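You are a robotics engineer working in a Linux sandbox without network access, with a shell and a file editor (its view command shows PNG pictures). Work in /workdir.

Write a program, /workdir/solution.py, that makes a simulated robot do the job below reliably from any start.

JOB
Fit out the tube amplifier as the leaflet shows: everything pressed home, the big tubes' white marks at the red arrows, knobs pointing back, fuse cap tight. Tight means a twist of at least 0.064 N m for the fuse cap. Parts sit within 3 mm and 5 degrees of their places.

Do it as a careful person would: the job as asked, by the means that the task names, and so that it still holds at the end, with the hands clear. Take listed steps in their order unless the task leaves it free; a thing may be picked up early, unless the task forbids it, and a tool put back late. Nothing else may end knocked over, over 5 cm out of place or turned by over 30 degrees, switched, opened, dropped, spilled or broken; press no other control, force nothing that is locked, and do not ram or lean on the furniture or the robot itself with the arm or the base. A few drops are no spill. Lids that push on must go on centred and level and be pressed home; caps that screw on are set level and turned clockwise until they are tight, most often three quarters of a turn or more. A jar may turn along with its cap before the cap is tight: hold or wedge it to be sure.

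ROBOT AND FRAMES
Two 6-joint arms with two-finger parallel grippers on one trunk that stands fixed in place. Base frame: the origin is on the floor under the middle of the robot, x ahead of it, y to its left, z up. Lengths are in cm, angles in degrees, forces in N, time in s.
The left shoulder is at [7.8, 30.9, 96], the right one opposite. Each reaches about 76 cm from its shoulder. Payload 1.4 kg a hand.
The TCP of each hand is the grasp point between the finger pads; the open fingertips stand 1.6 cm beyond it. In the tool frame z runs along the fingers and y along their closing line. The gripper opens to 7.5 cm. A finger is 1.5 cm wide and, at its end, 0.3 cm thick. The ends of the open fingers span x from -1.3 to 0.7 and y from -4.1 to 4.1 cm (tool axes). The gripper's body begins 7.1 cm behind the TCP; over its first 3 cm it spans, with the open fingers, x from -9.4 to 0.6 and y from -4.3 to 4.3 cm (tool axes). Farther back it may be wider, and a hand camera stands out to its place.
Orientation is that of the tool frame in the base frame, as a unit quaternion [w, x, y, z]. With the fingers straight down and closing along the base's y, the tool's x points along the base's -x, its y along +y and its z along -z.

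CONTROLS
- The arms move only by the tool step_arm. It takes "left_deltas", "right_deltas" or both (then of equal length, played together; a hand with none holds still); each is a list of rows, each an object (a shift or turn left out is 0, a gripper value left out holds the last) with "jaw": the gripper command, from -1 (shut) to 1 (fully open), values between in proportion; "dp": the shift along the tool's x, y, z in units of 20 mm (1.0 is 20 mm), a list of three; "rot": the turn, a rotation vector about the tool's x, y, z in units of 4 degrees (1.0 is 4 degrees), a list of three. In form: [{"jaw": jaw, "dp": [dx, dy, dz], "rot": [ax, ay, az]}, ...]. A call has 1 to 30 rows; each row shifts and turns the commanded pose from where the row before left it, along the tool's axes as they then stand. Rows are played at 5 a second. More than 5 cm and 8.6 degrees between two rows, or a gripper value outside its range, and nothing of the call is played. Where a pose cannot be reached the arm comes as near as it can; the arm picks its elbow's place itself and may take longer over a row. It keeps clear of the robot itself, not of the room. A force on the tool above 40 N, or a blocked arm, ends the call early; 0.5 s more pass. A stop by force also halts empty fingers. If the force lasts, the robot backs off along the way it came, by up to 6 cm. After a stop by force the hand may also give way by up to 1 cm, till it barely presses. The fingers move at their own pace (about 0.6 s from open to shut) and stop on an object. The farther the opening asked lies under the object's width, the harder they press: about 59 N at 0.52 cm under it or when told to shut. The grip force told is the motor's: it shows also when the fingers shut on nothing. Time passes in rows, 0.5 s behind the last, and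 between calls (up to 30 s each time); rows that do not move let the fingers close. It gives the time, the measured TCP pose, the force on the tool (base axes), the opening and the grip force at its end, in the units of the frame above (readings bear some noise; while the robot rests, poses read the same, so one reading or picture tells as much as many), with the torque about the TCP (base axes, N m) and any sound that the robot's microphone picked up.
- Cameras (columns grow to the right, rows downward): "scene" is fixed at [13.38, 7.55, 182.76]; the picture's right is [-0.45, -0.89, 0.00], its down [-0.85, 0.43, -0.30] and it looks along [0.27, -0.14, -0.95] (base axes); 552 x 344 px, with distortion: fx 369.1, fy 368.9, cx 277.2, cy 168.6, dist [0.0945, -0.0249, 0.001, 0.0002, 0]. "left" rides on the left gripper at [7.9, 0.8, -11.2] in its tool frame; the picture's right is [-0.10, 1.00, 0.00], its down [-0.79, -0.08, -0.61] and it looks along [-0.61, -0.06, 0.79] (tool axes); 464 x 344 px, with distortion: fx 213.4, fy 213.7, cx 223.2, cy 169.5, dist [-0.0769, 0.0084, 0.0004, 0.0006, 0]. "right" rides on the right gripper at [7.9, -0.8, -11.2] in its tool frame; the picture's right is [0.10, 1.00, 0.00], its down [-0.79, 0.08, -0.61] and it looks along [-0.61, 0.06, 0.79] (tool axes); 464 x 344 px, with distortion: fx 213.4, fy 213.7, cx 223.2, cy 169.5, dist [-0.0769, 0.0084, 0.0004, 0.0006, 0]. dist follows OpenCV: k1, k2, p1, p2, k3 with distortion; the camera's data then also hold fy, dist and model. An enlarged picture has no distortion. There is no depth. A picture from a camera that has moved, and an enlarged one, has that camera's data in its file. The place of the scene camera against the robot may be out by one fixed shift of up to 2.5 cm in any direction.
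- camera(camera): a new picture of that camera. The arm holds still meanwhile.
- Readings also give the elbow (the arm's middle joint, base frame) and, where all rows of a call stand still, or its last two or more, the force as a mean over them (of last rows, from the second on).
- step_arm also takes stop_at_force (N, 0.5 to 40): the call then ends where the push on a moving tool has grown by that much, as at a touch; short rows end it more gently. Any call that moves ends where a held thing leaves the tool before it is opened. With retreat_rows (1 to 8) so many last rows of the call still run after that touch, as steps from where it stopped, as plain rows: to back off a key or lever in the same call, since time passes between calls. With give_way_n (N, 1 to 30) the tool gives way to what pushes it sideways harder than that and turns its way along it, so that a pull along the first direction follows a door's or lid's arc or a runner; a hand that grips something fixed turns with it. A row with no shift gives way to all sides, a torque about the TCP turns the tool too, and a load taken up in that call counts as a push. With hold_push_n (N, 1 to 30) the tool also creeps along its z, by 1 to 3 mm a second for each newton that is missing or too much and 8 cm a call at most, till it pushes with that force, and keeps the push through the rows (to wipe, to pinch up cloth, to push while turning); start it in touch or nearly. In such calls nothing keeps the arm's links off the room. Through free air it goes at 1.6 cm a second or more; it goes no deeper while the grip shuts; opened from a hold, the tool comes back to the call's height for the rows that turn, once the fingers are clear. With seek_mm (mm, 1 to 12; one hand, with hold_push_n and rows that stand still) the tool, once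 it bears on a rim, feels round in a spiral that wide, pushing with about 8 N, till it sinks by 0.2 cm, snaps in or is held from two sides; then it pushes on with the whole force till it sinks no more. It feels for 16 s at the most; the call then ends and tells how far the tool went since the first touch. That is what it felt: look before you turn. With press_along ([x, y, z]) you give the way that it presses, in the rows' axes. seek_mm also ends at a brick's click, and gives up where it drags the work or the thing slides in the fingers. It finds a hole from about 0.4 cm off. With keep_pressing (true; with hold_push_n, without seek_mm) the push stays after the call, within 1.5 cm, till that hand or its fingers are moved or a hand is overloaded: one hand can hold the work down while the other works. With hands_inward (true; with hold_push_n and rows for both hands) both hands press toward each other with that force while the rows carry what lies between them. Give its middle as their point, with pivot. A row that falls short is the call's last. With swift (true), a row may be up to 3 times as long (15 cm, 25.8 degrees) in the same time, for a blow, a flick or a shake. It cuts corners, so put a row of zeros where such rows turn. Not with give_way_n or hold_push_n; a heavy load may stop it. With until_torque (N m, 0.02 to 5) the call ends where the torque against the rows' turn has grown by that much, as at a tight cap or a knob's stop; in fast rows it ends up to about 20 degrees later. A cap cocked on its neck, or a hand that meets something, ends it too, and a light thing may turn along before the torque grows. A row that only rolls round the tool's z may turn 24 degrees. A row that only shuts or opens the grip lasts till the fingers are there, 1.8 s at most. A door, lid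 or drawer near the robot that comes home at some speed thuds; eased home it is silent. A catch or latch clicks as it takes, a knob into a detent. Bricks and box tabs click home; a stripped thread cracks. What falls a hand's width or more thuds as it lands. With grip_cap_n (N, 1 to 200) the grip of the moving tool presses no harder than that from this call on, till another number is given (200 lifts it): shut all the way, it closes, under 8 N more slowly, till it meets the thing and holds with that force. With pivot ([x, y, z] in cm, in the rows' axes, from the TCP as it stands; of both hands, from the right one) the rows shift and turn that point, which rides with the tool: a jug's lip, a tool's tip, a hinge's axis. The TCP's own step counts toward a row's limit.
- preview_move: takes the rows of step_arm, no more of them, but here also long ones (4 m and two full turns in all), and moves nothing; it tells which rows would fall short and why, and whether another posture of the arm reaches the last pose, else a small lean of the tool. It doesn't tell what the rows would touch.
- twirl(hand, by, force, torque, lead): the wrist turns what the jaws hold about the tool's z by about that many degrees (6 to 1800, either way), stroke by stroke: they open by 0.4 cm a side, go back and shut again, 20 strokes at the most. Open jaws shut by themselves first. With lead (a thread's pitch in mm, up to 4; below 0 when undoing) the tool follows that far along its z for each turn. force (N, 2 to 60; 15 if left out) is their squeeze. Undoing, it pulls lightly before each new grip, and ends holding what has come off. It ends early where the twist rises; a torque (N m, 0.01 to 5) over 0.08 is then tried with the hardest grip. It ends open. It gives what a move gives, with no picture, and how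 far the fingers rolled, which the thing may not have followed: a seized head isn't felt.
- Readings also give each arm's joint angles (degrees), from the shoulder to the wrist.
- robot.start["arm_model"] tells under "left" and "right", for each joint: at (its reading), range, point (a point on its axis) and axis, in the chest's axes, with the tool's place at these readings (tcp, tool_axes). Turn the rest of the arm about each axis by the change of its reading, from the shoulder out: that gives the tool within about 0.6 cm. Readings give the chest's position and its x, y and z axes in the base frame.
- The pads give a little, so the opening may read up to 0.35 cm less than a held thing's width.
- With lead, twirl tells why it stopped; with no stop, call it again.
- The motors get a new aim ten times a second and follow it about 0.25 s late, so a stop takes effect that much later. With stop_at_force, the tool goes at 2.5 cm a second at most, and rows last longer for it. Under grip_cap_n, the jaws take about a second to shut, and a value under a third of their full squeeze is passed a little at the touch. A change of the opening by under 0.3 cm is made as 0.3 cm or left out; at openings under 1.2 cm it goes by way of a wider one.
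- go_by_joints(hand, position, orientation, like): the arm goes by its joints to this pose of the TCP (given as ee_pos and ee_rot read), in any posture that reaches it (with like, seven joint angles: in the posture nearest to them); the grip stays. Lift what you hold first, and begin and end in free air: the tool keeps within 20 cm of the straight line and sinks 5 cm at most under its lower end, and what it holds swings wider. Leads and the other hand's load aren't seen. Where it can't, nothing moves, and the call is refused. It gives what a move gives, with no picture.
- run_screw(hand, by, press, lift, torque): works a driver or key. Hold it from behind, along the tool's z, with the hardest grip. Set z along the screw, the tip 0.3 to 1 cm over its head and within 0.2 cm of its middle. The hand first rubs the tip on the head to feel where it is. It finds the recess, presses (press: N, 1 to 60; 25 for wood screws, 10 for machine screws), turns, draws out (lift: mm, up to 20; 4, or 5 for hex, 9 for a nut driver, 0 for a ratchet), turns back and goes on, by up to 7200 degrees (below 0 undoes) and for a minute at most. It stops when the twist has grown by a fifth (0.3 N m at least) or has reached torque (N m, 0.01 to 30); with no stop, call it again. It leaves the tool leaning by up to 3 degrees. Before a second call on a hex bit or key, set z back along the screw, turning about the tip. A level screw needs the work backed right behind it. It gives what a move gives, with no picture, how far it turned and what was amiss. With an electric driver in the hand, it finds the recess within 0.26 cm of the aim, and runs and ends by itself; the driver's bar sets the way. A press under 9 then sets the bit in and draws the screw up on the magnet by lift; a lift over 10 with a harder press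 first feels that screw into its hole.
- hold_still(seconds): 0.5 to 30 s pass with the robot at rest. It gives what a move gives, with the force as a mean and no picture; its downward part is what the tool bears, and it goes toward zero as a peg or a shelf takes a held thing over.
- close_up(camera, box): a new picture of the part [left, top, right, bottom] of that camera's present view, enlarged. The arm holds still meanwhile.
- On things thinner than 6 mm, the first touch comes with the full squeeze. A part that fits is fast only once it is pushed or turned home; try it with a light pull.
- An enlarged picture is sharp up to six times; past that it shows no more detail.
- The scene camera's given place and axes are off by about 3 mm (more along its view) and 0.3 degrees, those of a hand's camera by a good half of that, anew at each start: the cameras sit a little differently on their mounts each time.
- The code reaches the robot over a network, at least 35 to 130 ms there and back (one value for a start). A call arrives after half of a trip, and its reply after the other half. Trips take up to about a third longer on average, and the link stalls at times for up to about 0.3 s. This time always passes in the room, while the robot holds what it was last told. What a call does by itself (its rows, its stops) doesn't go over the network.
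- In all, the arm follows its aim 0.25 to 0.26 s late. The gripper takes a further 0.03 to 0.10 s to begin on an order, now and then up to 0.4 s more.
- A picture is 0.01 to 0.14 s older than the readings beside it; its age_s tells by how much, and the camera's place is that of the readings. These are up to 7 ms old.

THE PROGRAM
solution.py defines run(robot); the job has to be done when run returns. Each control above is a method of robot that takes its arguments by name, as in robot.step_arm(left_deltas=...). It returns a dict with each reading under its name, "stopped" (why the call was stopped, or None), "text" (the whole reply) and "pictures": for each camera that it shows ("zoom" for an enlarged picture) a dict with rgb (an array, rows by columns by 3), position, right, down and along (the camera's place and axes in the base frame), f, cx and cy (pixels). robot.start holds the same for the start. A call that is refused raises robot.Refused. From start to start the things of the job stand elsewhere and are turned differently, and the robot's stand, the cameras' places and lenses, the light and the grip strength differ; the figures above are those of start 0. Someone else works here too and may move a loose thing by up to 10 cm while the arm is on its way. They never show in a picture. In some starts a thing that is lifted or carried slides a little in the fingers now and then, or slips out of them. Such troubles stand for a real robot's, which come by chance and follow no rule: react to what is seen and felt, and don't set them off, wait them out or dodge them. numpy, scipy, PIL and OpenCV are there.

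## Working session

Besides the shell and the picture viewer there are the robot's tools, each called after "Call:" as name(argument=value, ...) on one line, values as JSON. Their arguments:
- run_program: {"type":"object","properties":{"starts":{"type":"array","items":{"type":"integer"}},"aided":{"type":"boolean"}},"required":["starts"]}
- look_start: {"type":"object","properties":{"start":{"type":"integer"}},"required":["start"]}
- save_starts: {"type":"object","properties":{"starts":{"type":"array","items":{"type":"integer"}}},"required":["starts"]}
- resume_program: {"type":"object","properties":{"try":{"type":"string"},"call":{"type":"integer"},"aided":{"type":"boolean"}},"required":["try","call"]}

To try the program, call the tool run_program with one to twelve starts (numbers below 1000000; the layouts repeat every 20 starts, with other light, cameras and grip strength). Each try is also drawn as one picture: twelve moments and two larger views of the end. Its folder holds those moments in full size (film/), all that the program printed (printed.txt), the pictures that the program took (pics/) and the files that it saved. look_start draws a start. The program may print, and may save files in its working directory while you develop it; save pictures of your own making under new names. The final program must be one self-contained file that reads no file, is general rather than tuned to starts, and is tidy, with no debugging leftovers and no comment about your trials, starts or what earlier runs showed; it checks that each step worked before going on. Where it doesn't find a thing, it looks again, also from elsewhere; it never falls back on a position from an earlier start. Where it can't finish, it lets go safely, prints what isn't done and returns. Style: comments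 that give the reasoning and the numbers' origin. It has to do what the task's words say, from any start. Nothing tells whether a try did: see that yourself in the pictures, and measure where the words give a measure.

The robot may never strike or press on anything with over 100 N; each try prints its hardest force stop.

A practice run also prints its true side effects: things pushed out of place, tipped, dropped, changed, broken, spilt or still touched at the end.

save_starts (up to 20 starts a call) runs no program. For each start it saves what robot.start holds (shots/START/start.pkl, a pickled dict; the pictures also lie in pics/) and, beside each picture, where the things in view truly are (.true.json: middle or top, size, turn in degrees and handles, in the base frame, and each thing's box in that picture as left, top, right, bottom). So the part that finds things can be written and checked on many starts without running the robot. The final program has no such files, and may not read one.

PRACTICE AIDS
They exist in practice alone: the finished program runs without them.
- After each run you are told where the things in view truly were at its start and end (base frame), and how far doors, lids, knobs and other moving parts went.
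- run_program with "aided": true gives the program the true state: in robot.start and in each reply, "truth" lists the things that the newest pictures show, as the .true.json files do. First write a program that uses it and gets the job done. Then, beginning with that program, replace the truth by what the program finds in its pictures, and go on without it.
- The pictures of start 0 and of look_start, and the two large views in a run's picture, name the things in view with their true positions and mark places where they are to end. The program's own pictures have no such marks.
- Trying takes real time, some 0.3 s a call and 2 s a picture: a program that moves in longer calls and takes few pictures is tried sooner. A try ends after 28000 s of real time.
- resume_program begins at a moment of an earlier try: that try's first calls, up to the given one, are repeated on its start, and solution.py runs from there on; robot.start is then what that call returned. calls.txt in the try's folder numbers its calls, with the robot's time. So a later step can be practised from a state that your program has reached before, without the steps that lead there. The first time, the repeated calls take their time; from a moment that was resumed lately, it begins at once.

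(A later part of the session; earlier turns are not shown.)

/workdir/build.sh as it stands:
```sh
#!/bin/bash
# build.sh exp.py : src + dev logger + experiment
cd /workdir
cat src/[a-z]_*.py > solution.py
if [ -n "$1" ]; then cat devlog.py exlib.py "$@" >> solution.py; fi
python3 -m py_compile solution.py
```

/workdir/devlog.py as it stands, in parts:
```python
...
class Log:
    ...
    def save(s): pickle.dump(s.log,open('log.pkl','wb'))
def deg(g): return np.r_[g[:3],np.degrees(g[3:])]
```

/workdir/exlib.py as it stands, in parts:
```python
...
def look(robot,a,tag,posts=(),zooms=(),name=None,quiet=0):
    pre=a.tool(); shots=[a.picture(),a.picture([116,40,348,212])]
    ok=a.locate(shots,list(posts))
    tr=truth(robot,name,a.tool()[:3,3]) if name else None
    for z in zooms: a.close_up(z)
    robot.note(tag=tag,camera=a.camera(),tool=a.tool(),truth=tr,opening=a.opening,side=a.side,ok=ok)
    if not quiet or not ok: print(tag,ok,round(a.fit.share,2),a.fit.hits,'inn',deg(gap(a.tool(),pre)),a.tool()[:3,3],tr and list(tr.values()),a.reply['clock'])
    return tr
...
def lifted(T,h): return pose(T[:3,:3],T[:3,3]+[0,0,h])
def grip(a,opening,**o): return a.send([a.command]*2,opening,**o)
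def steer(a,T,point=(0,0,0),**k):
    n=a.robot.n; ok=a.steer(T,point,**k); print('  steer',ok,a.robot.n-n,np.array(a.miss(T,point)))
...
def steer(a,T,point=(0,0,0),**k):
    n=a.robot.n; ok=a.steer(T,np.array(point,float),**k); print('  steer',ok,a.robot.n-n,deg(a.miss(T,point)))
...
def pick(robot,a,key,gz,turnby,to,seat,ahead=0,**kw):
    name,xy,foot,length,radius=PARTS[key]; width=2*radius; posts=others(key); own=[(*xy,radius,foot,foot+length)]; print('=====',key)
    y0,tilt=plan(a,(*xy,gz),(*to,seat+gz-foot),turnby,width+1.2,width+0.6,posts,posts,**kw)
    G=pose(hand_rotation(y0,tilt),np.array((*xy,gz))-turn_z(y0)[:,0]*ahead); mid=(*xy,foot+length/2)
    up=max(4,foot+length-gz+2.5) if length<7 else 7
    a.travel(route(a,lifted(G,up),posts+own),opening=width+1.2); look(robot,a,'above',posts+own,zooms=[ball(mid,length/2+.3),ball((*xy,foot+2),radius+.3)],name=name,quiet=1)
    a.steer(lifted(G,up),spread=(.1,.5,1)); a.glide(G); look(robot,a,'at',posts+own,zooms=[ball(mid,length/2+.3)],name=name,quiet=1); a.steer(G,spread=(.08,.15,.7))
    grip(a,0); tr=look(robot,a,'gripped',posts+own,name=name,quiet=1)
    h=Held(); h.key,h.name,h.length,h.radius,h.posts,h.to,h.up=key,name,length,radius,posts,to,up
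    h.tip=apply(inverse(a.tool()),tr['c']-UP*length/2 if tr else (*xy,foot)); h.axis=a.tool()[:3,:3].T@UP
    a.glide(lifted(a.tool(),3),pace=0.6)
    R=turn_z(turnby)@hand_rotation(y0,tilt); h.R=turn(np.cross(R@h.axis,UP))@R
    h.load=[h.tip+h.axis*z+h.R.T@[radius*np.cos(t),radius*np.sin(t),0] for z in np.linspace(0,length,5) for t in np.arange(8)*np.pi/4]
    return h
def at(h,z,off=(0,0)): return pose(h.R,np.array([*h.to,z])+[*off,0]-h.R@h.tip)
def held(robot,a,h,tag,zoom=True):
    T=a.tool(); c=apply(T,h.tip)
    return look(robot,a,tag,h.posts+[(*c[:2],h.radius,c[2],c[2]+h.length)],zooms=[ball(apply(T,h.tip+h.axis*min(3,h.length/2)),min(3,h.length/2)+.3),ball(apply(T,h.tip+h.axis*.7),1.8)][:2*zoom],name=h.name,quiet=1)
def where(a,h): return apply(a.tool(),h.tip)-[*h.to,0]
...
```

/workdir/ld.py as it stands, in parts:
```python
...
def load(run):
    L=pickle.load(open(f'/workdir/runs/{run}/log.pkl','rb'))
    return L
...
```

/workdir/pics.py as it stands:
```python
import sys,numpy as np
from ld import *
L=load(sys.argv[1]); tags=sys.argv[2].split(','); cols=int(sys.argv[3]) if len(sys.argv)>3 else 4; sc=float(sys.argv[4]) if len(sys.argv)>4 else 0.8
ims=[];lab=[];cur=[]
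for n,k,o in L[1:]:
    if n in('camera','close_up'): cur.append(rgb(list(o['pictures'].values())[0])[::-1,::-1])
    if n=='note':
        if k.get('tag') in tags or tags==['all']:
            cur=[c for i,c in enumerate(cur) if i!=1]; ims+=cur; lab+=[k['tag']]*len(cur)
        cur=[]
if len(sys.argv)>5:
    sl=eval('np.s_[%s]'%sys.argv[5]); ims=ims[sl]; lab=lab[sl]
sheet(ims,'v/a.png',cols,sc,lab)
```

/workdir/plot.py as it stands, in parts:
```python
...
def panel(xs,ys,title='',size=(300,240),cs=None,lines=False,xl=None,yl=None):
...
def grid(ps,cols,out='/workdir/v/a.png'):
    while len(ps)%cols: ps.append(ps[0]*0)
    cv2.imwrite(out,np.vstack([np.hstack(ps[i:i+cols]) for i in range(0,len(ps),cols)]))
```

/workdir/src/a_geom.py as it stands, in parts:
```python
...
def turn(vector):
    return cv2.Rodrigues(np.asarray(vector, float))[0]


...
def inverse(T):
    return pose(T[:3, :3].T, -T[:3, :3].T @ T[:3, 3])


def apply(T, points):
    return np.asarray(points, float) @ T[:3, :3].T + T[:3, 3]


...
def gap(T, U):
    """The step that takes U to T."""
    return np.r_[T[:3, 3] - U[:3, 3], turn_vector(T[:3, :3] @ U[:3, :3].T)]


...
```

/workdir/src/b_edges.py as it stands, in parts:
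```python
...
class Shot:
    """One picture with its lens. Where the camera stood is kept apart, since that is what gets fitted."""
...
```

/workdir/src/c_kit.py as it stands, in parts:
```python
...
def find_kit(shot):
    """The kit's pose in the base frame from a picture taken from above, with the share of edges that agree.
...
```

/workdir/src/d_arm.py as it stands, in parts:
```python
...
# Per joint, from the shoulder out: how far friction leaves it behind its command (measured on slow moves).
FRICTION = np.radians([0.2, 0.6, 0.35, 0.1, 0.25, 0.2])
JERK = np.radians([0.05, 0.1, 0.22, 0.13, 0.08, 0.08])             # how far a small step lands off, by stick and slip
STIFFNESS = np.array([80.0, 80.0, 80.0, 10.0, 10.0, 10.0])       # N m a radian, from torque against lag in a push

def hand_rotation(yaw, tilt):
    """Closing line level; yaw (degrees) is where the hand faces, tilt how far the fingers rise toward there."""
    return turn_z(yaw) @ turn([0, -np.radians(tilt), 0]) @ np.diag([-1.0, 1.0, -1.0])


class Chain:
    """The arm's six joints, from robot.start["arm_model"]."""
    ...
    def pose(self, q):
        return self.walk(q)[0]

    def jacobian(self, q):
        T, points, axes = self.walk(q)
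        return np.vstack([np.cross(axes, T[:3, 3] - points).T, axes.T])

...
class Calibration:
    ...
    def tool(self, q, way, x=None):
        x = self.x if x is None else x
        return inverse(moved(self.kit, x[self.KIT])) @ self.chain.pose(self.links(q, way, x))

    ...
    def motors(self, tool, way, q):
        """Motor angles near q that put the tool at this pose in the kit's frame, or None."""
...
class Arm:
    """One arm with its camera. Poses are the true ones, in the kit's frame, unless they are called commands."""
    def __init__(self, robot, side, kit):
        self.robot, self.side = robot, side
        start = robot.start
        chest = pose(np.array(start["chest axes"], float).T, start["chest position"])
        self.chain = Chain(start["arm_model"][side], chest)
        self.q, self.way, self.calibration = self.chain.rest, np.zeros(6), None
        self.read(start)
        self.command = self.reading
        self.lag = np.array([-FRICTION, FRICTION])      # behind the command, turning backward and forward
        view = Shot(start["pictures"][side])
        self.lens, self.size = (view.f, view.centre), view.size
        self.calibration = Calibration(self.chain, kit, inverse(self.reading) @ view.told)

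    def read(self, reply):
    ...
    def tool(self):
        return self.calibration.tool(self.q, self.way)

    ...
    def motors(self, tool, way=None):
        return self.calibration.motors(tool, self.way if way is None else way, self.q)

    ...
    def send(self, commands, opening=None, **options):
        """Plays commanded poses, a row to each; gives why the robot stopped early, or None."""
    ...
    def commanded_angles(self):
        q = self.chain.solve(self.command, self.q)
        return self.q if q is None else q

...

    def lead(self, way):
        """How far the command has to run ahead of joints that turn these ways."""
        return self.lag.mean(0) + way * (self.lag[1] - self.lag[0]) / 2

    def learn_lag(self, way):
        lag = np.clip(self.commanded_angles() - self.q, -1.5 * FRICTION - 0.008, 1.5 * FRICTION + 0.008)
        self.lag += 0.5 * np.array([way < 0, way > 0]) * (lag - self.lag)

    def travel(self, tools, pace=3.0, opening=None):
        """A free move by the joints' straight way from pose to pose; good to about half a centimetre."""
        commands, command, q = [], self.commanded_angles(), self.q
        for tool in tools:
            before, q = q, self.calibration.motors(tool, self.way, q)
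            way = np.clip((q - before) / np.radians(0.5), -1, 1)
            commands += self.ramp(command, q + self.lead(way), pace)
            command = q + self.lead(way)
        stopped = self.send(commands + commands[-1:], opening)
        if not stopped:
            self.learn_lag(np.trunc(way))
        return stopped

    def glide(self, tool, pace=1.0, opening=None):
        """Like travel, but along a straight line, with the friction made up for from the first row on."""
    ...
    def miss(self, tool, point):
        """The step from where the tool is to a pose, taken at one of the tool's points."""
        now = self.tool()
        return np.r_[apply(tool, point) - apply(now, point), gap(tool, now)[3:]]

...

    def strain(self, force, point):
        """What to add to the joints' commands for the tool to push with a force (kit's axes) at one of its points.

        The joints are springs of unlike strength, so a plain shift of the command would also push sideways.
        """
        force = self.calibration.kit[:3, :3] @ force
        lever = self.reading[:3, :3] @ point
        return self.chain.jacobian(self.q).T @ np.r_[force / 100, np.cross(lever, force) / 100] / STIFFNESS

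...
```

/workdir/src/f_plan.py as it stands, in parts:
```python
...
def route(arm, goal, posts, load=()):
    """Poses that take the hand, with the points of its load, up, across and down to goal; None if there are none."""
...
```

View /workdir/v/a.png

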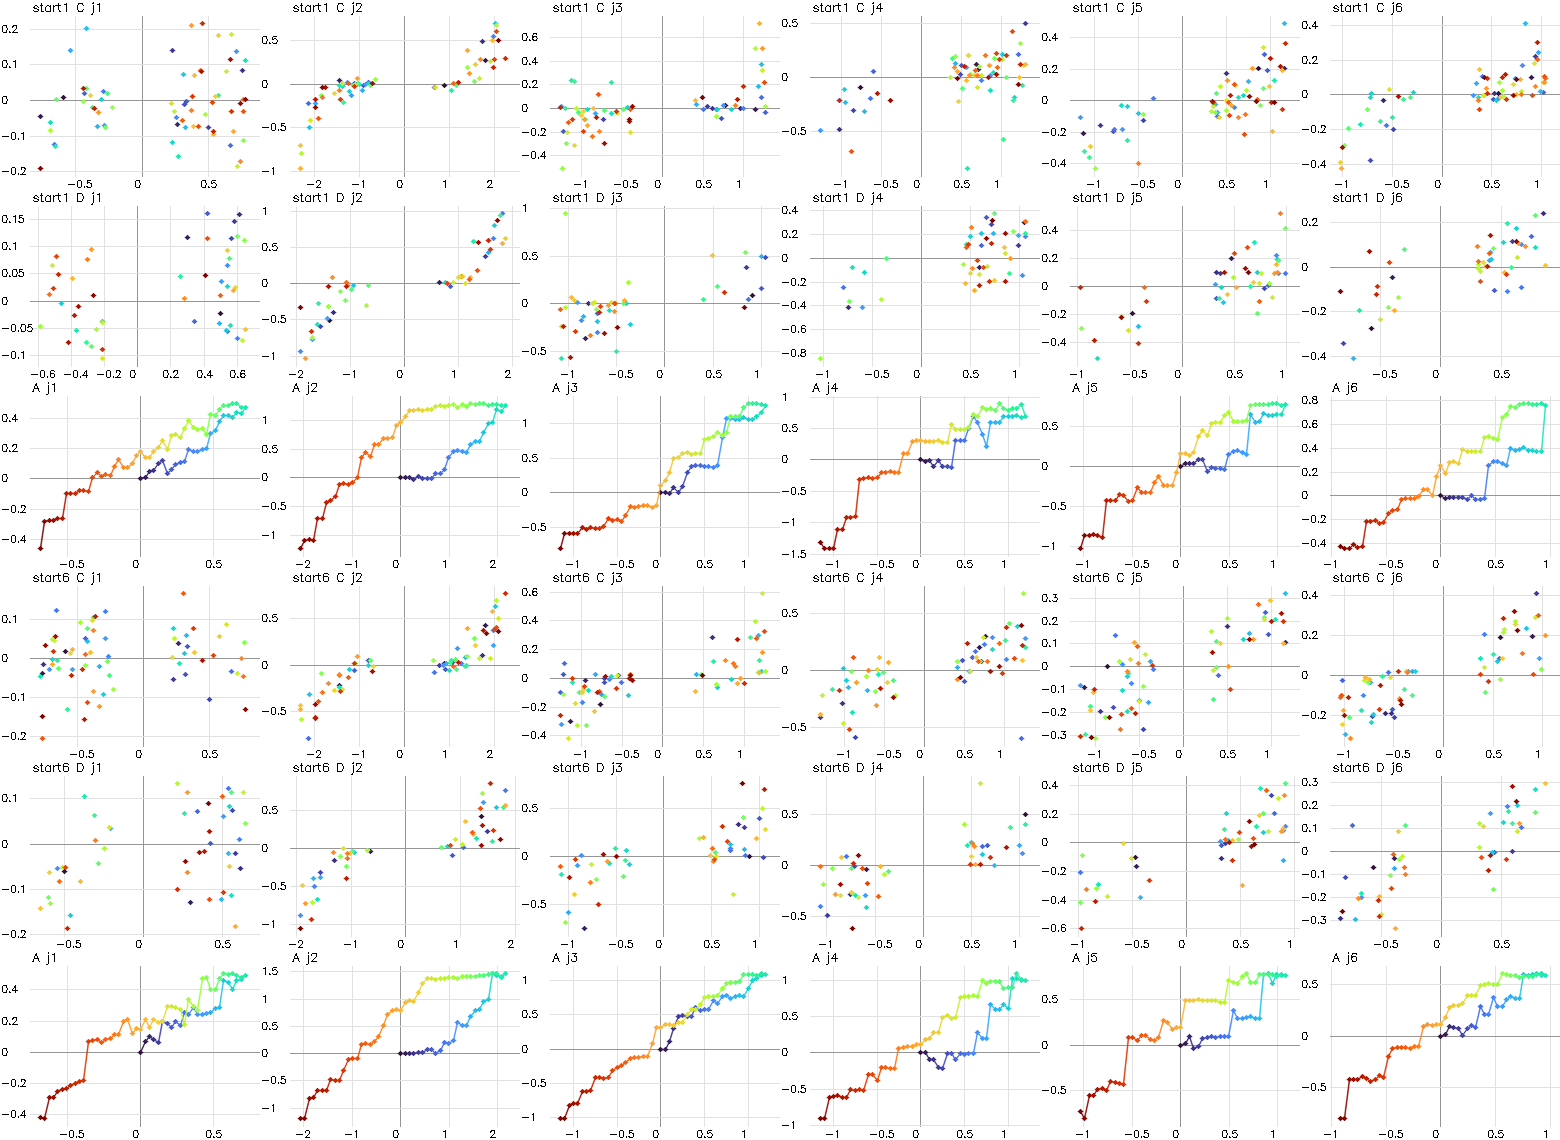

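```bash
cd /workdir && cat > t15.py <<'EOF'
import sys,numpy as np,glob
exec(''.join(open(f).read() for f in sorted(glob.glob('src/[a-z]_*.py'))))
from ld import *; from plot import *
np.set_printoptions(linewidth=200,suppress=True,precision=2)
P=[]
for run in sys.argv[1:]:
    L=load(run); N=[k for n,k,o in L if n=='note']; s=L[0][2]
    chest = pose(np.array(s["chest axes"], float).T, s["chest position"]); ch=Chain(s['arm_model']['right'],chest)
    P+=[panel([k['t'] for k in N],np.degrees([(k['cs'][-1]-k['q'])[j] for k in N]),'%s lag j%d'%(run[4:],j+1),(260,220)) for j in range(6)]
    G=np.array([gap(ch.pose(k['cs'][-1]),ch.pose(k['q'])) for k in N]); G[:,3:]=np.degrees(G[:,3:])
    P+=[panel([k['t'] for k in N],G[:,j],'cart %d'%j,(260,220)) for j in range(6)]
print(L[-2][2]['text']); print(L[-2][1])
grid(P,6)
EOF
python3 t15.py $(ls runs | tail -2) && echo ok; sed -n 1,5p runs/015_start1/calls.txt | cut -c1-300
```

```text
clock: 368.5
left_ee_pos: [27.64, 44.11, 99.94]
left_ee_rot: [-0.002, 0.0, 1.0, 0.006]
left_wrist_force: [0.3, -0.9, -0.1]
left_moment: [-0.01, -0.01, 0.03]
left_gripper_width: 7.49
left_gripper_force: 0.0
left_joint angles: [-28.1, 5.2, 0.0, 94.8, 79.9, 90.7, -28.0]
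left_elbow: [9.91, 32.08, 122.31]
right_ee_pos: [52.44, -7.94, 95.62]
right_ee_rot: [0.409, -0.084, 0.907, 0.053]
right_wrist_force: [-0.8, -0.2, 0.7]
right_moment: [-0.02, 0.01, 0.02]
right_gripper_width: 7.49
right_gripper_force: 0.1
right_joint angles: [28.1, 22.2, 0.0, 94.3, 15.8, 101.6, 12.4]
right_elbow: [16.6, -24.4, 120.39]
right joints allow a turn about the tool's z of: [100.0, -130.0]
chest position: [-0.0, 0.01, 96.02]
chest axes: [[1.0, 0.0, 0.0], [0.0, 1.0, 0.0], [0.0, 0.0, 1.0]]
{'right_deltas': [{'dp': [-0.060416042359236144, -0.001074897732912028, -0.025263833626150145], 'rot': [-0.015038571680889276, -0.043425053570068595, 0.004128966275659051]}]}
ok
1 6.0 s step_arm
2 10.1 s step_arm
3 14.1 s step_arm
4 18.1 s step_arm
5 22.5 s step_arm
```

View /workdir/v/a.png

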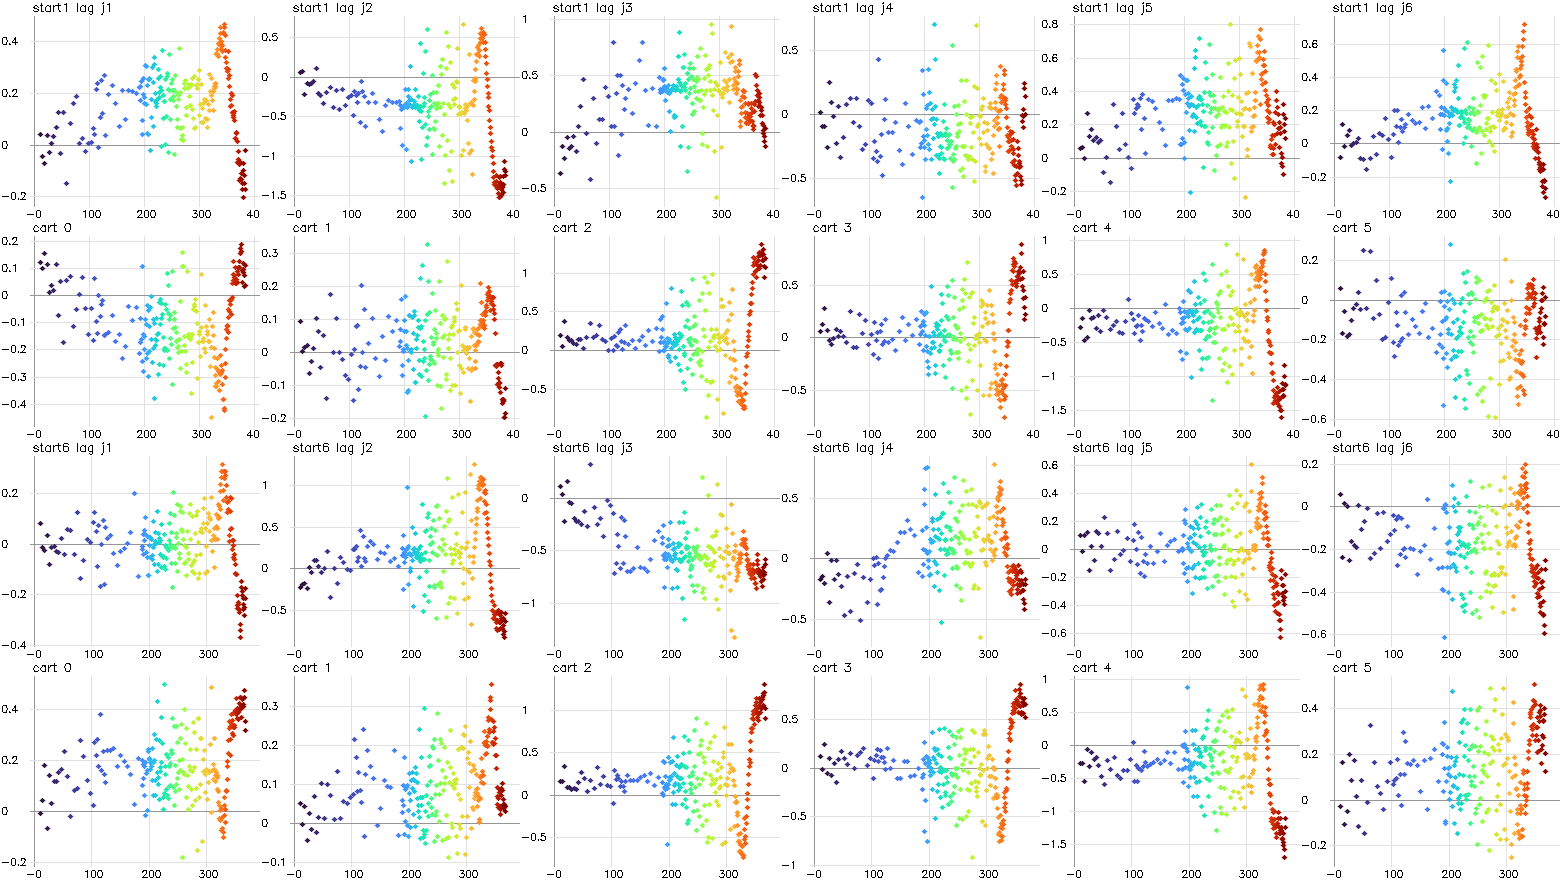

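```bash
cd /workdir && cat > t16.py <<'EOF'
import sys,numpy as np,glob
exec(''.join(open(f).read() for f in sorted(glob.glob('src/[a-z]_*.py'))))
from ld import *; from plot import *
np.set_printoptions(linewidth=200,suppress=True,precision=3)
P=[]
for arg in sys.argv[1:]:
    run,side=arg.split(':')
    L=load(run); s=L[0][2]
    def rd(o):
        w,x,y,z=o[side+'_ee_rot']; return pose(Rotation.from_quat([x,y,z,w]).as_matrix(),o[side+'_ee_pos'])
    C=rd(s); G=[];T=[]; tr=[]; oth=[]
    other='left' if side=='right' else 'right'
    for n,k,o in L[1:]:
        if isinstance(o.get('truth'),list):
            tr+=[(t['name'][:9],*t['centre'],t['yaw']) for t in o['truth'] if t['name']=='amplifier chassis']
        if n!='step_arm' or side+'_deltas' not in k: continue
        for r in k[side+'_deltas']: C=C@pose(turn(np.radians(r['rot'])*4),np.array(r['dp'])*2)
        g=gap(C,rd(o)); g[3:]=np.degrees(g[3:])
        if abs(g[:3]).max()<2 and abs(g[3:]).max()<3: G.append(g); T.append(o['clock']); oth.append(o[other+'_ee_pos'])
        if o['stopped'] or 'hold_push_n' in k: C=rd(o); print('reset',o['clock'])
    G=np.array(G); P+=[panel(T,G[:,j],run[4:]+' cart %d'%j,(260,220)) for j in range(6)]
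    print(run,sorted(set(tr))[:8]); print(np.array(oth)[::len(oth)//6])
grid(P,6)
EOF
python3 t16.py 013_start1:right 012_start0:right 011_start0:left 009_start0:left && echo ok
```

```text
reset 395.0
reset 398.3
reset 400.6
reset 688.5
reset 691.6
013_start1 [('amplifier', 58.0, 0.0, 81.2, -90.0)]
[[ 30.69  13.15 100.19]
 [ 30.69  13.14 100.2 ]
 [ 30.69  13.14 100.2 ]
 [ 30.69  13.14 100.19]
 [ 30.69  13.13 100.19]
 [ 30.69  13.14 100.19]
 [ 30.69  13.14 100.19]]
012_start0 [('amplifier', 58.0, 0.0, 81.2, -90.0)]
[[27.7  44.09 99.85]
 [27.7  44.09 99.85]
 [27.71 44.09 99.85]
 [27.71 44.09 99.85]
 [27.71 44.09 99.85]
 [27.71 44.09 99.85]
 [27.71 44.09 99.85]]
reset 53.7
011_start0 [('amplifier', 58.0, 0.0, 81.2, -90.0)]
[[ 24.45 -48.06 102.62]
 [ 24.45 -48.06 102.62]
 [ 24.45 -48.06 102.62]
 [ 24.45 -48.06 102.62]
 [ 24.45 -48.07 102.62]
 [ 24.45 -48.07 102.62]
 [ 24.45 -48.07 102.62]]
009_start0 [('amplifier', 58.0, 0.0, 81.2, -90.0)]
[[ 24.45 -48.07 102.62]
 [ 24.45 -48.07 102.62]
 [ 24.45 -48.07 102.62]
 [ 24.45 -48.07 102.62]
 [ 24.44 -48.07 102.62]
 [ 24.44 -48.07 102.62]]
ok
```

View /workdir/v/a.png

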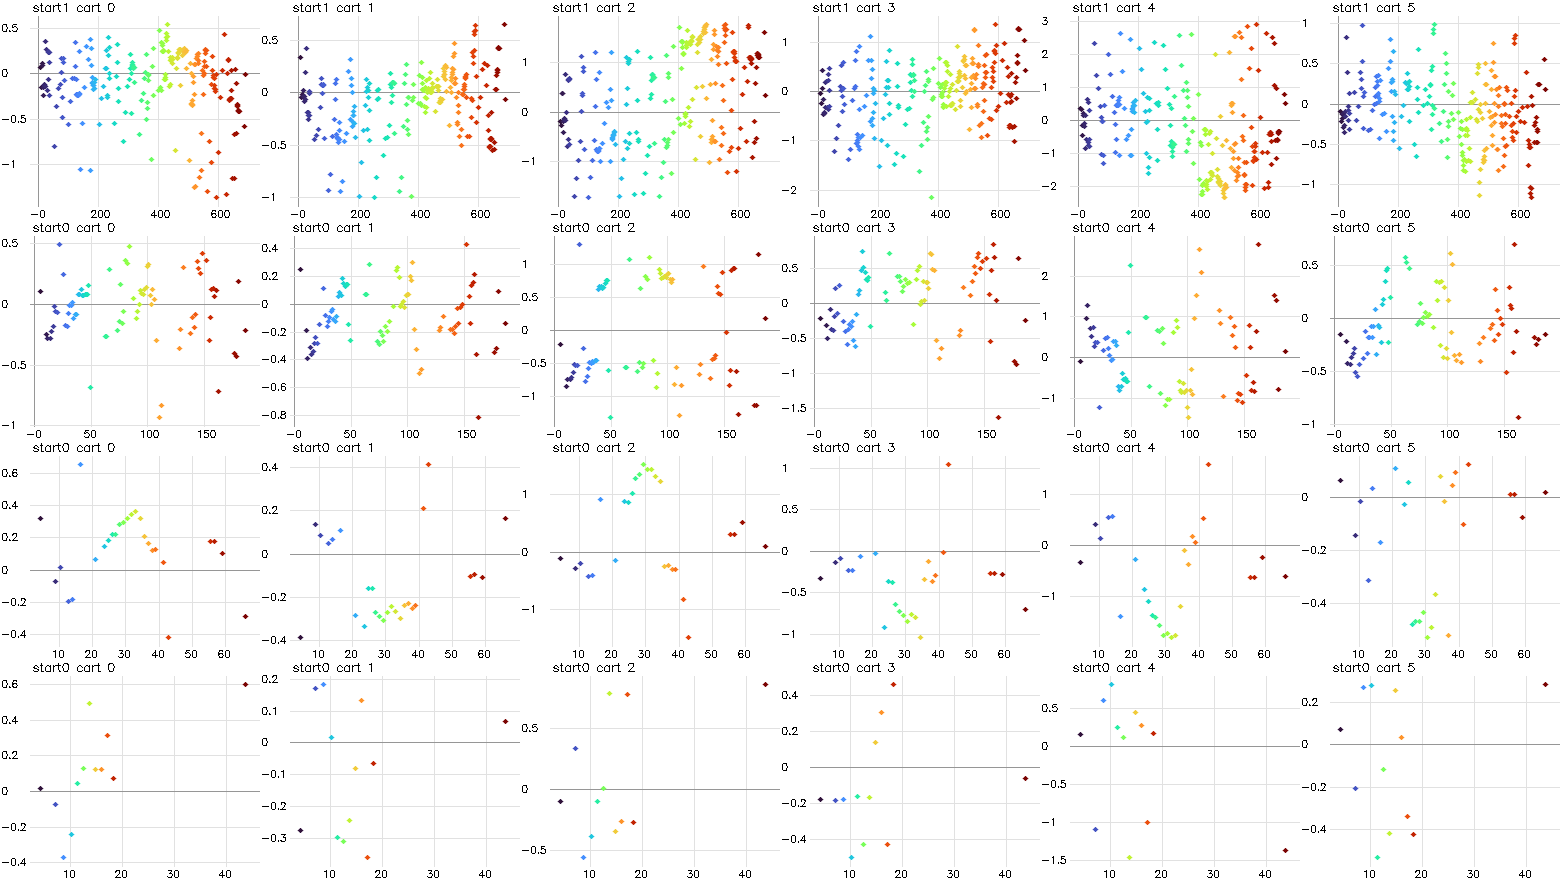

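```bash
cd /workdir
python3 - <<'EOF'
s=open('/workdir/src/d_arm.py').read()
s=s.replace('''FRICTION = np.radians([0.2, 0.6, 0.35, 0.1, 0.25, 0.2])
JERK = np.radians([0.05, 0.1, 0.22, 0.13, 0.08, 0.08])             # how far a small step lands off, by stick and slip
''','''FRICTION = np.radians([0.2, 0.8, 0.3, 0.15, 0.25, 0.2])
SHAKE = np.radians([0.3, 0.9, 0.45, 0.45, 0.45, 0.4])            # a swing of one row that just stirs each joint
''')
s=s.replace('''        self.lag = np.array([-FRICTION, FRICTION])      # behind the command, turning backward and forward
''','''        self.sag = np.zeros(6)          # how far the joints would stay behind their commands without friction
''')
a=s.index("    def lead(self, way):"); b=s.index("    def travel(")
s=s[:a]+'''    def lead(self, way):
        """How far the command has to run ahead of joints that turn these ways."""
        return self.sag + way * FRICTION

    def learn_sag(self, way, gain):
        self.sag += gain * np.clip(self.commanded_angles() - self.q - self.lead(way), -0.03, 0.03)

'''+s[b:]
s=s.replace("self.learn_lag(np.trunc(way))","self.learn_sag(way, 0.4)")
a=s.index("    def steer("); b=s.index("    def strain(")
s=s[:a]+'''    def shake(self, aims, strengths):
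        """Commands that swing about these joint angles, one way and the other in turn."""
        signs = self.random.choice([-1, 1], 6)
        return [self.chain.pose(aim + self.sag + signs * SHAKE * strength * (-1) ** i)
                for i, (aim, strength) in enumerate(zip(aims, strengths))]

    def settle(self, tool, gain=0.6, rows=12):
        """Comes to rest at a pose nearby, to about 0.6 mm: a dying shake works the joints free of their friction."""
        q = self.motors(tool, np.zeros(6))
        stopped = self.send(self.shake([q] * (rows + 1), np.r_[np.linspace(1.9, 0.5, rows), 0]))
        self.way = np.zeros(6)
        if not stopped:
            self.learn_sag(self.way, gain)
        return stopped

'''+s[b:]
s=s.replace("        self.read(start)\n","        self.random = np.random.default_rng(0)\n        self.read(start)\n")
open('/workdir/src/d_arm.py','w').write(s)
s=open('/workdir/exlib.py').read()
s=s.replace("a.steer(lifted(G,up),spread=(.1,.5,1)); a.glide(G)","a.glide(G)").replace("; a.steer(G,spread=(.08,.15,.7))","; print('at',deg(a.miss(G,np.zeros(3)))); a.settle(G,rows=8); print('at',deg(a.miss(G,np.zeros(3))))")
open('/workdir/exlib.py','w').write(s)
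EOF
cat > e6.py <<'EOF'
def attempt(robot,a,h,top,kind):
    z=np.zeros(6); Q=lambda d:a.motors(at(h,top+d),z)
    if kind==1:
        T=at(h,top+.2); q=a.motors(T,z); J=a.chain.jacobian(q); v=J[:3,1]+np.cross(J[3:,1],T[:3,:3]@h.tip)
        q=a.motors(at(h,top+.2,v[:2]/v[2]*.2),z); e=np.eye(6)[1]*(-np.sign(v[2]))*(FRICTION[1]+.7/abs(v[2]))
        a.send(a.shake([q]*13+[q+e*t for t in(.5,.75,1)],np.r_[np.linspace(1.9,.5,12),0,0,0,0]))
    if kind==2:
        a.send(a.shake([Q(d) for d in np.linspace(.3,-.6,21)],np.r_[np.linspace(2,.9,20),0]))
    if kind==3:
        aims=[Q(d)+a.random.normal(0,1,6)*SHAKE*[.5,0,.4,.4,.5,.3] for d in np.r_[.2,.1,0,[-.25]*13]]+[Q(d) for d in(-.3,-.4,-.5,-.6,-.7)]
        a.send(a.shake(aims,np.r_[[2]*16,1.7,1.4,1.1,.8,0]))
    a.way=z
def run(robot):
    robot=Log(robot)
    try:
        kit,_=find_kit(Shot(robot.start['pictures']['scene']))
        a=Arm(robot,'right',kit); top=1.34
        a.travel([pose(hand_rotation(10,15),(-10,-15,18))]); look(robot,a,'first')
        h=pick(robot,a,'k1',-2.95,40,(-6.6,-6.5),0.1,ahead=.3)
        a.travel(route(a,at(h,top+2.5),h.posts,h.load)); tr=held(robot,a,h,'over')
        if tr: h.tip=apply(inverse(a.tool()),tr['c'])-h.axis*h.length/2
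        for i in range(8):
          for kind in (1,2,3):
            a.glide(at(h,top+.6),pace=.5); a.settle(at(h,top+.6)); w=where(a,h); tr=held(robot,a,h,'hover',0); w0=where(a,h)
            attempt(robot,a,h,top,kind); w1=where(a,h); tr=held(robot,a,h,'touch',0)
            print(kind,'IN ' if w1[2]<top-.25 else 'out',w,w0,w1,where(a,h),tr and tr['c']-[*h.to,h.length/2],a.force)
            if w1[2]<top-.25: a.glide(lifted(a.tool(),top+.7-where(a,h)[2]),pace=.4)
    finally: robot.save()
EOF
./build.sh e6.py && python3 mock.py | tail -3
```

```text
touch False 0.0 0 inn [ 0.  0.  0.  0.  0. -0.] [-6.81 -6.42  3.08] None 274.89999999999424
3 IN  [-0.   -0.    1.94] [-0.   -0.    1.94] [ 0.   -0.    0.64] [ 0.   -0.    0.64] None [ 0.5  1.1 -0.7]
mock time 15.73221230506897
```

Call:
run_program(starts=[1,6], aided=true)

```text
start 1: the program ran to its end; ended at 265 s after 193 calls; force stops 0; side effects: ta knob is still touched; picture: runs/016_start1/film.png
truly, at the start (base frame, cm): rectifier tube middle [53.0, 30.0, 79.6], turned -55.0 degrees; output tube middle [45.5, 22.5, 80.7], turned -140.0 degrees; output tube middle [45.5, 30.0, 80.7], turned -70.0 degrees; driver tube middle [59.5, -21.5, 78.6], turned -90.0 degrees; driver tube middle [59.5, -26.7, 78.6], turned -90.0 degrees; driver tube middle [59.5, -31.9, 78.6], turned -90.0 degrees; tube shield middle [52.0, -21.1, 78.4], turned -90.0 degrees; tube shield middle [52.0, -26.7, 78.4], turned -90.0 degrees; tube shield middle [52.0, -32.3, 78.4], turned -90.0 degrees; fuse cap middle [60.0, 24.0, 76.6], turned -90.0 degrees; pointer knob middle [43.7, -12.8, 76.4], turned -65.0 degrees; pointer knob middle [43.7, -18.6, 76.4], turned -130.0 degrees; pointer knob middle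 [43.7, -24.4, 76.4], turned -25.0 degrees; pointer knob middle [43.7, -30.2, 76.4], turned -105.0 degrees; amplifier kit board middle [55.0, 0.0, 75.7], turned -90.0 degrees; amplifier chassis middle [58.0, 0.0, 81.2], turned -90.0 degrees
truly, at the end (base frame, cm): rectifier tube middle [53.0, 30.0, 79.6], turned -55.0 degrees; output tube middle [45.5, 22.5, 80.7], turned -140.0 degrees; output tube middle [45.5, 30.0, 80.7], turned -70.0 degrees; driver tube middle [59.5, -21.5, 78.6], turned -90.0 degrees; driver tube middle [59.5, -26.7, 78.6], turned -90.0 degrees; driver tube middle [59.5, -31.9, 78.6], turned -90.0 degrees; tube shield middle [52.0, -21.1, 78.4], turned -90.0 degrees; tube shield middle [52.0, -26.7, 78.4], turned -90.0 degrees; tube shield middle [52.0, -32.3, 78.4], turned -90.0 degrees; fuse cap middle [60.0, 24.0, 76.6], turned -90.0 degrees; pointer knob middle [43.7, -12.8, 76.4], turned -65.0 degrees; pointer knob middle [51.5, -6.5, 83.3], turned -91.0 degrees; pointer knob middle [43.7, -24.4, 76.4], turned -25.0 degrees; pointer knob middle [43.7, -30.2, 76.4], turned -105.0 degrees; amplifier chassis middle [58.0, 0.0, 81.2], turned -90.0 degrees; amplifier kit board middle [55.0, 0.0, 75.7], turned -90.0 degrees
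0.07 1.99] [0.18 0.06 1.26] [ 0.3  -0.14  1.34] [ 0.3  -0.2   1.34] [-1.3 -1.   1.1]
1 out [-0.   -0.04  1.88] [-0.13  0.15  1.85] [ 0.03 -0.02  1.27] [ 0.09 -0.06  1.33] [ 0.1  -0.1   1.34] [-1.2 -0.5  3. ]
2 out [-0.    0.06  2.  ] [ 0.01 -0.06  1.93] [0.24 0.18 1.37] [0.24 0.21 1.42] [0.3  0.1  1.44] [-0.5 -0.5 -0.8]
3 out [0.02 0.03 2.01] [0.03 0.04 2.01] [0.27 0.02 1.32] [0.23 0.06 1.34] [0.3  0.   1.34] [-0.9 -1.9  0.6]
1 out [-0.04 -0.07  1.79] [-0.06 -0.08  1.74] [ 0.04 -0.04  1.23] [ 0.09 -0.05  1.33] [ 0.1  -0.1   1.34] [-2.2 -0.8  0.5]
2 out [ 0.01 -0.03  1.84] [-0.03 -0.08  1.74] [0.2  0.14 1.48] [0.19 0.2  1.51] [0.2  0.1  1.54] [0.5 0.5 0. ]
3 out [-0.02  0.    2.03] [-0.02 -0.03  2.03] [-0.01  0.1   1.24] [0.01 0.06 1.26] [0.1  0.   1.24] [-2.7 -0.7  2.7]
1 out [-0.01  0.1   2.01] [0.02 0.05 1.98] [0.01 0.11 1.3 ] [-0.02  0.2   1.35] [-0.    0.1   1.34] [-2.3  0.1  2.3]
2 out [0.07 0.07 1.8 ] [ 0.09 -0.02  1.76] [0.1  0.07 1.32] [0.08 0.09 1.34] [0.1  0.   1.34] [-1.   0.   2.1]
3 out [-0.05  0.04  1.83] [-0.07  0.05  1.76] [0.26 0.26 1.31] [0.22 0.37 1.39] [0.3  0.3  1.34] [-0.4  0.2  0.4]
1 out [-0.01  0.08  2.04] [ 0.03 -0.02  2.02] [-0.06 -0.01  1.23] [-0.06 -0.    1.3 ] [-0.   -0.1   1.24] [-1.5 -1.2  1.2]
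2 out [-0.12 -0.1   1.96] [-0.15 -0.1   1.88] [0.15 0.09 1.33] [0.2  0.06 1.38] [0.3  0.   1.34] [-0.1  0.  -0.1]
3 out [ 0.04 -0.05  1.84] [ 0.01 -0.07  1.81] [0.17 0.16 1.32] [0.22 0.13 1.37] [0.3  0.   1.34] [ 0.1  0.2 -0.1]
1 IN  [-0.01  0.05  1.96] [-0.02 -0.03  1.9 ] [-0.04 -0.07  0.85] [-0.07  0.06  0.93] [-0.    0.    0.84] [ 0.2 -0.5  0.3]
2 out [0.03 0.11 1.87] [0.04 0.06 1.84] [0.17 0.15 1.34] [0.21 0.11 1.38] [0.3  0.   1.34] [-0.1 -0.2  0.3]
3 out [ 0.   -0.05  2.08] [-0.08  0.04  2.02] [0.21 0.12 1.31] [0.3  0.01 1.39] [ 0.4  -0.1   1.34] [-1.  -0.9  1. ]
1 out [0.06 0.17 2.11] [0.02 0.18 2.06] [ 0.07 -0.05  1.28] [0.05 0.08 1.35] [0.1  0.   1.24] [-1.4 -0.5  1.9]
2 out [-0.12 -0.12  1.92] [-0.07 -0.3   1.88] [0.38 0.13 1.32] [0.39 0.15 1.38] [0.5  0.   1.34] [-0.6 -0.4  1.3]
3 out [-0.04 -0.07  1.83] [-0.11 -0.02  1.76] [0.4  0.07 1.32] [0.41 0.11 1.35] [0.5  0.   1.34] [0.4 1.9 0. ]
1 out [ 0.09 -0.06  1.83] [ 0.06 -0.05  1.81] [ 0.09 -0.01  1.27] [0.1  0.01 1.34] [ 0.2  -0.1   1.34] [-1.2 -0.8  1.7]
2 out [0.05 0.08 2.18] [0.04 0.06 2.15] [0.27 0.14 1.35] [0.34 0.06 1.37] [ 0.4  -0.1   1.34] [0.  0.2 0.7]
3 IN  [ 0.05 -0.02  1.89] [ 0.04 -0.04  1.87] [0.05 0.02 0.97] [0.   0.11 0.99] [0.1  0.   0.94] [-0.7 -0.8  0.3]

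start 6: the program ran to its end; ended at 259 s after 196 calls; force stops 0; side effects: ta knob is still touched; picture: runs/016_start6/film.png
truly, at the start (base frame, cm): rectifier tube middle [53.0, 30.0, 79.6], turned -55.0 degrees; output tube middle [45.5, 22.5, 80.7], turned -140.0 degrees; output tube middle [45.5, 30.0, 80.7], turned -70.0 degrees; driver tube middle [59.5, -21.5, 78.6], turned -90.0 degrees; driver tube middle [59.5, -26.7, 78.6], turned -90.0 degrees; driver tube middle [59.5, -31.9, 78.6], turned -90.0 degrees; tube shield middle [52.0, -21.1, 78.4], turned -90.0 degrees; tube shield middle [52.0, -26.7, 78.4], turned -90.0 degrees; tube shield middle [52.0, -32.3, 78.4], turned -90.0 degrees; fuse cap middle [60.0, 24.0, 76.6], turned -90.0 degrees; pointer knob middle [43.7, -12.8, 76.4], turned -65.0 degrees; pointer knob middle [43.7, -18.6, 76.4], turned -130.0 degrees; pointer knob middle [43.7, -24.4, 76.4], turned -25.0 degrees; pointer knob middle [43.7, -30.2, 76.4], turned -105.0 degrees
truly, at the end (base frame, cm): rectifier tube middle [53.0, 30.0, 79.6], turned -55.0 degrees; output tube middle [45.5, 22.5, 80.7], turned -140.0 degrees; output tube middle [45.5, 30.0, 80.7], turned -70.0 degrees; driver tube middle [59.5, -21.5, 78.6], turned -90.0 degrees; driver tube middle [59.5, -26.7, 78.6], turned -90.0 degrees; driver tube middle [59.5, -31.9, 78.6], turned -90.0 degrees; tube shield middle [52.0, -21.1, 78.4], turned -90.0 degrees; tube shield middle [52.0, -26.7, 78.4], turned -90.0 degrees; tube shield middle [52.0, -32.3, 78.4], turned -90.0 degrees; fuse cap middle [60.0, 24.0, 76.6], turned -90.0 degrees; pointer knob middle [43.7, -12.8, 76.4], turned -65.0 degrees; pointer knob middle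 [51.7, -6.5, 82.8], turned -89.0 degrees; pointer knob middle [43.7, -24.4, 76.4], turned -25.0 degrees; pointer knob middle [43.7, -30.2, 76.4], turned -105.0 degrees; amplifier chassis middle [58.0, 0.0, 81.2], turned -90.0 degrees; amplifier kit board middle [55.0, 0.0, 75.7], turned -90.0 degrees
.1  -0.07  1.93] [0.1  0.09 1.27] [0.14 0.06 1.32] [0.1  0.   1.34] [-0.1 -0.4  1.1]
1 out [0.01 0.04 2.05] [-0.03  0.06  2.  ] [0.01 0.06 1.18] [0.03 0.07 1.24] [-0.    0.    1.24] [-2.3 -0.4  1.2]
2 out [-0.09  0.04  1.92] [-0.04 -0.06  1.88] [ 0.14 -0.09  1.26] [0.07 0.03 1.26] [0.1  0.   1.24] [-1.2  1.   0.8]
3 IN  [-0.11 -0.08  1.88] [-0.13 -0.11  1.87] [0.06 0.01 1.06] [0.05 0.04 1.08] [-0.    0.    1.14] [-0.6 -0.6  0. ]
1 out [0.21 0.07 2.01] [0.2  0.07 2.  ] [ 0.02 -0.01  1.23] [ 0.06 -0.05  1.3 ] [ 0.1  -0.1   1.34] [-2.  -0.6  1.7]
2 out [0.09 0.05 1.95] [0.09 0.   1.89] [ 0.09 -0.    1.25] [0.08 0.03 1.28] [0.1  0.   1.24] [-1.1 -1.   1.1]
3 out [-0.11  0.03  1.89] [-0.06 -0.07  1.86] [ 0.11 -0.12  1.11] [0.04 0.02 1.11] [-0.    0.    1.14] [-0.2 -1.2 -0.1]
1 out [ 0.06 -0.09  2.17] [ 0.06 -0.09  2.16] [ 0.03 -0.06  1.25] [ 0.05 -0.08  1.33] [ 0.1  -0.1   1.34] [-0.7  0.3  1.6]
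2 out [-0.06 -0.22  1.83] [-0.11 -0.19  1.78] [0.24 0.16 1.37] [0.27 0.16 1.39] [0.3  0.1  1.34] [-0.2  0.8  0.8]
3 IN  [0.15 0.21 1.94] [0.22 0.05 1.91] [ 0.06 -0.08  1.04] [-0.    0.04  1.06] [-0.    0.    1.04] [ 0.4 -0.2  0.1]
1 out [-0.13 -0.08  1.82] [-0.14 -0.08  1.8 ] [0.01 0.07 1.2 ] [0.03 0.06 1.27] [-0.    0.    1.24] [-0.9  0.2  1.3]
2 IN  [ 0.17 -0.01  2.27] [0.1  0.08 2.23] [-0.05  0.17  0.88] [0.01 0.05 0.92] [-0.    0.    0.84] [-0.8 -1.1  0.1]
3 out [-0.01 -0.06  1.81] [-0.04 -0.05  1.77] [0.25 0.27 1.33] [0.26 0.29 1.37] [0.3  0.2  1.34] [-1.3 -0.7  2. ]
1 IN  [-0.06  0.12  1.77] [-0.11  0.18  1.73] [-0.06  0.06  1.  ] [-0.03  0.02  1.05] [-0.    0.    1.04] [-0.2 -0.4 -0.3]
2 out [0.11 0.07 2.09] [0.11 0.06 2.06] [0.09 0.1  1.32] [0.1  0.02 1.34] [0.1  0.   1.34] [-2.  -0.8  3.7]
3 out [-0.21 -0.04  1.97] [-0.2  -0.04  1.96] [0.31 0.06 1.36] [0.33 0.06 1.38] [0.3  0.   1.34] [-1.   0.4  1.5]
1 out [0.03 0.13 1.93] [0.01 0.16 1.9 ] [0.14 0.08 1.34] [0.13 0.12 1.38] [0.1  0.1  1.34] [-0.3 -0.5  2.2]
2 out [-0.04 -0.18  1.88] [-0.06 -0.13  1.88] [0.36 0.14 1.35] [0.41 0.04 1.35] [0.4  0.   1.34] [ 0.  -0.3  1.2]
3 IN  [0.05 0.1  1.83] [0.06 0.02 1.77] [0.04 0.02 1.01] [0.04 0.03 0.99] [-0.    0.    0.94] [-0.8 -1.6 -0.7]
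1 out [-0.07  0.01  2.01] [-0.09  0.04  2.02] [-0.03  0.    1.11] [-0.   -0.02  1.17] [-0.    0.    1.14] [-1.  -1.  -0.2]
2 out [ 0.07 -0.02  2.09] [0.01 0.05 2.04] [0.13 0.02 1.31] [0.11 0.09 1.33] [0.1  0.1  1.34] [0.5 1.  1.1]
3 out [0.01 0.03 1.89] [-0.01  0.04  1.88] [0.27 0.13 1.32] [0.33 0.03 1.35] [0.3  0.   1.34] [0.5 0.8 0.7]
```

```bash
cd /workdir
python3 pics.py 012_start0 above,gripped,over 4 0.85 && echo ok
```

```text
ok
```

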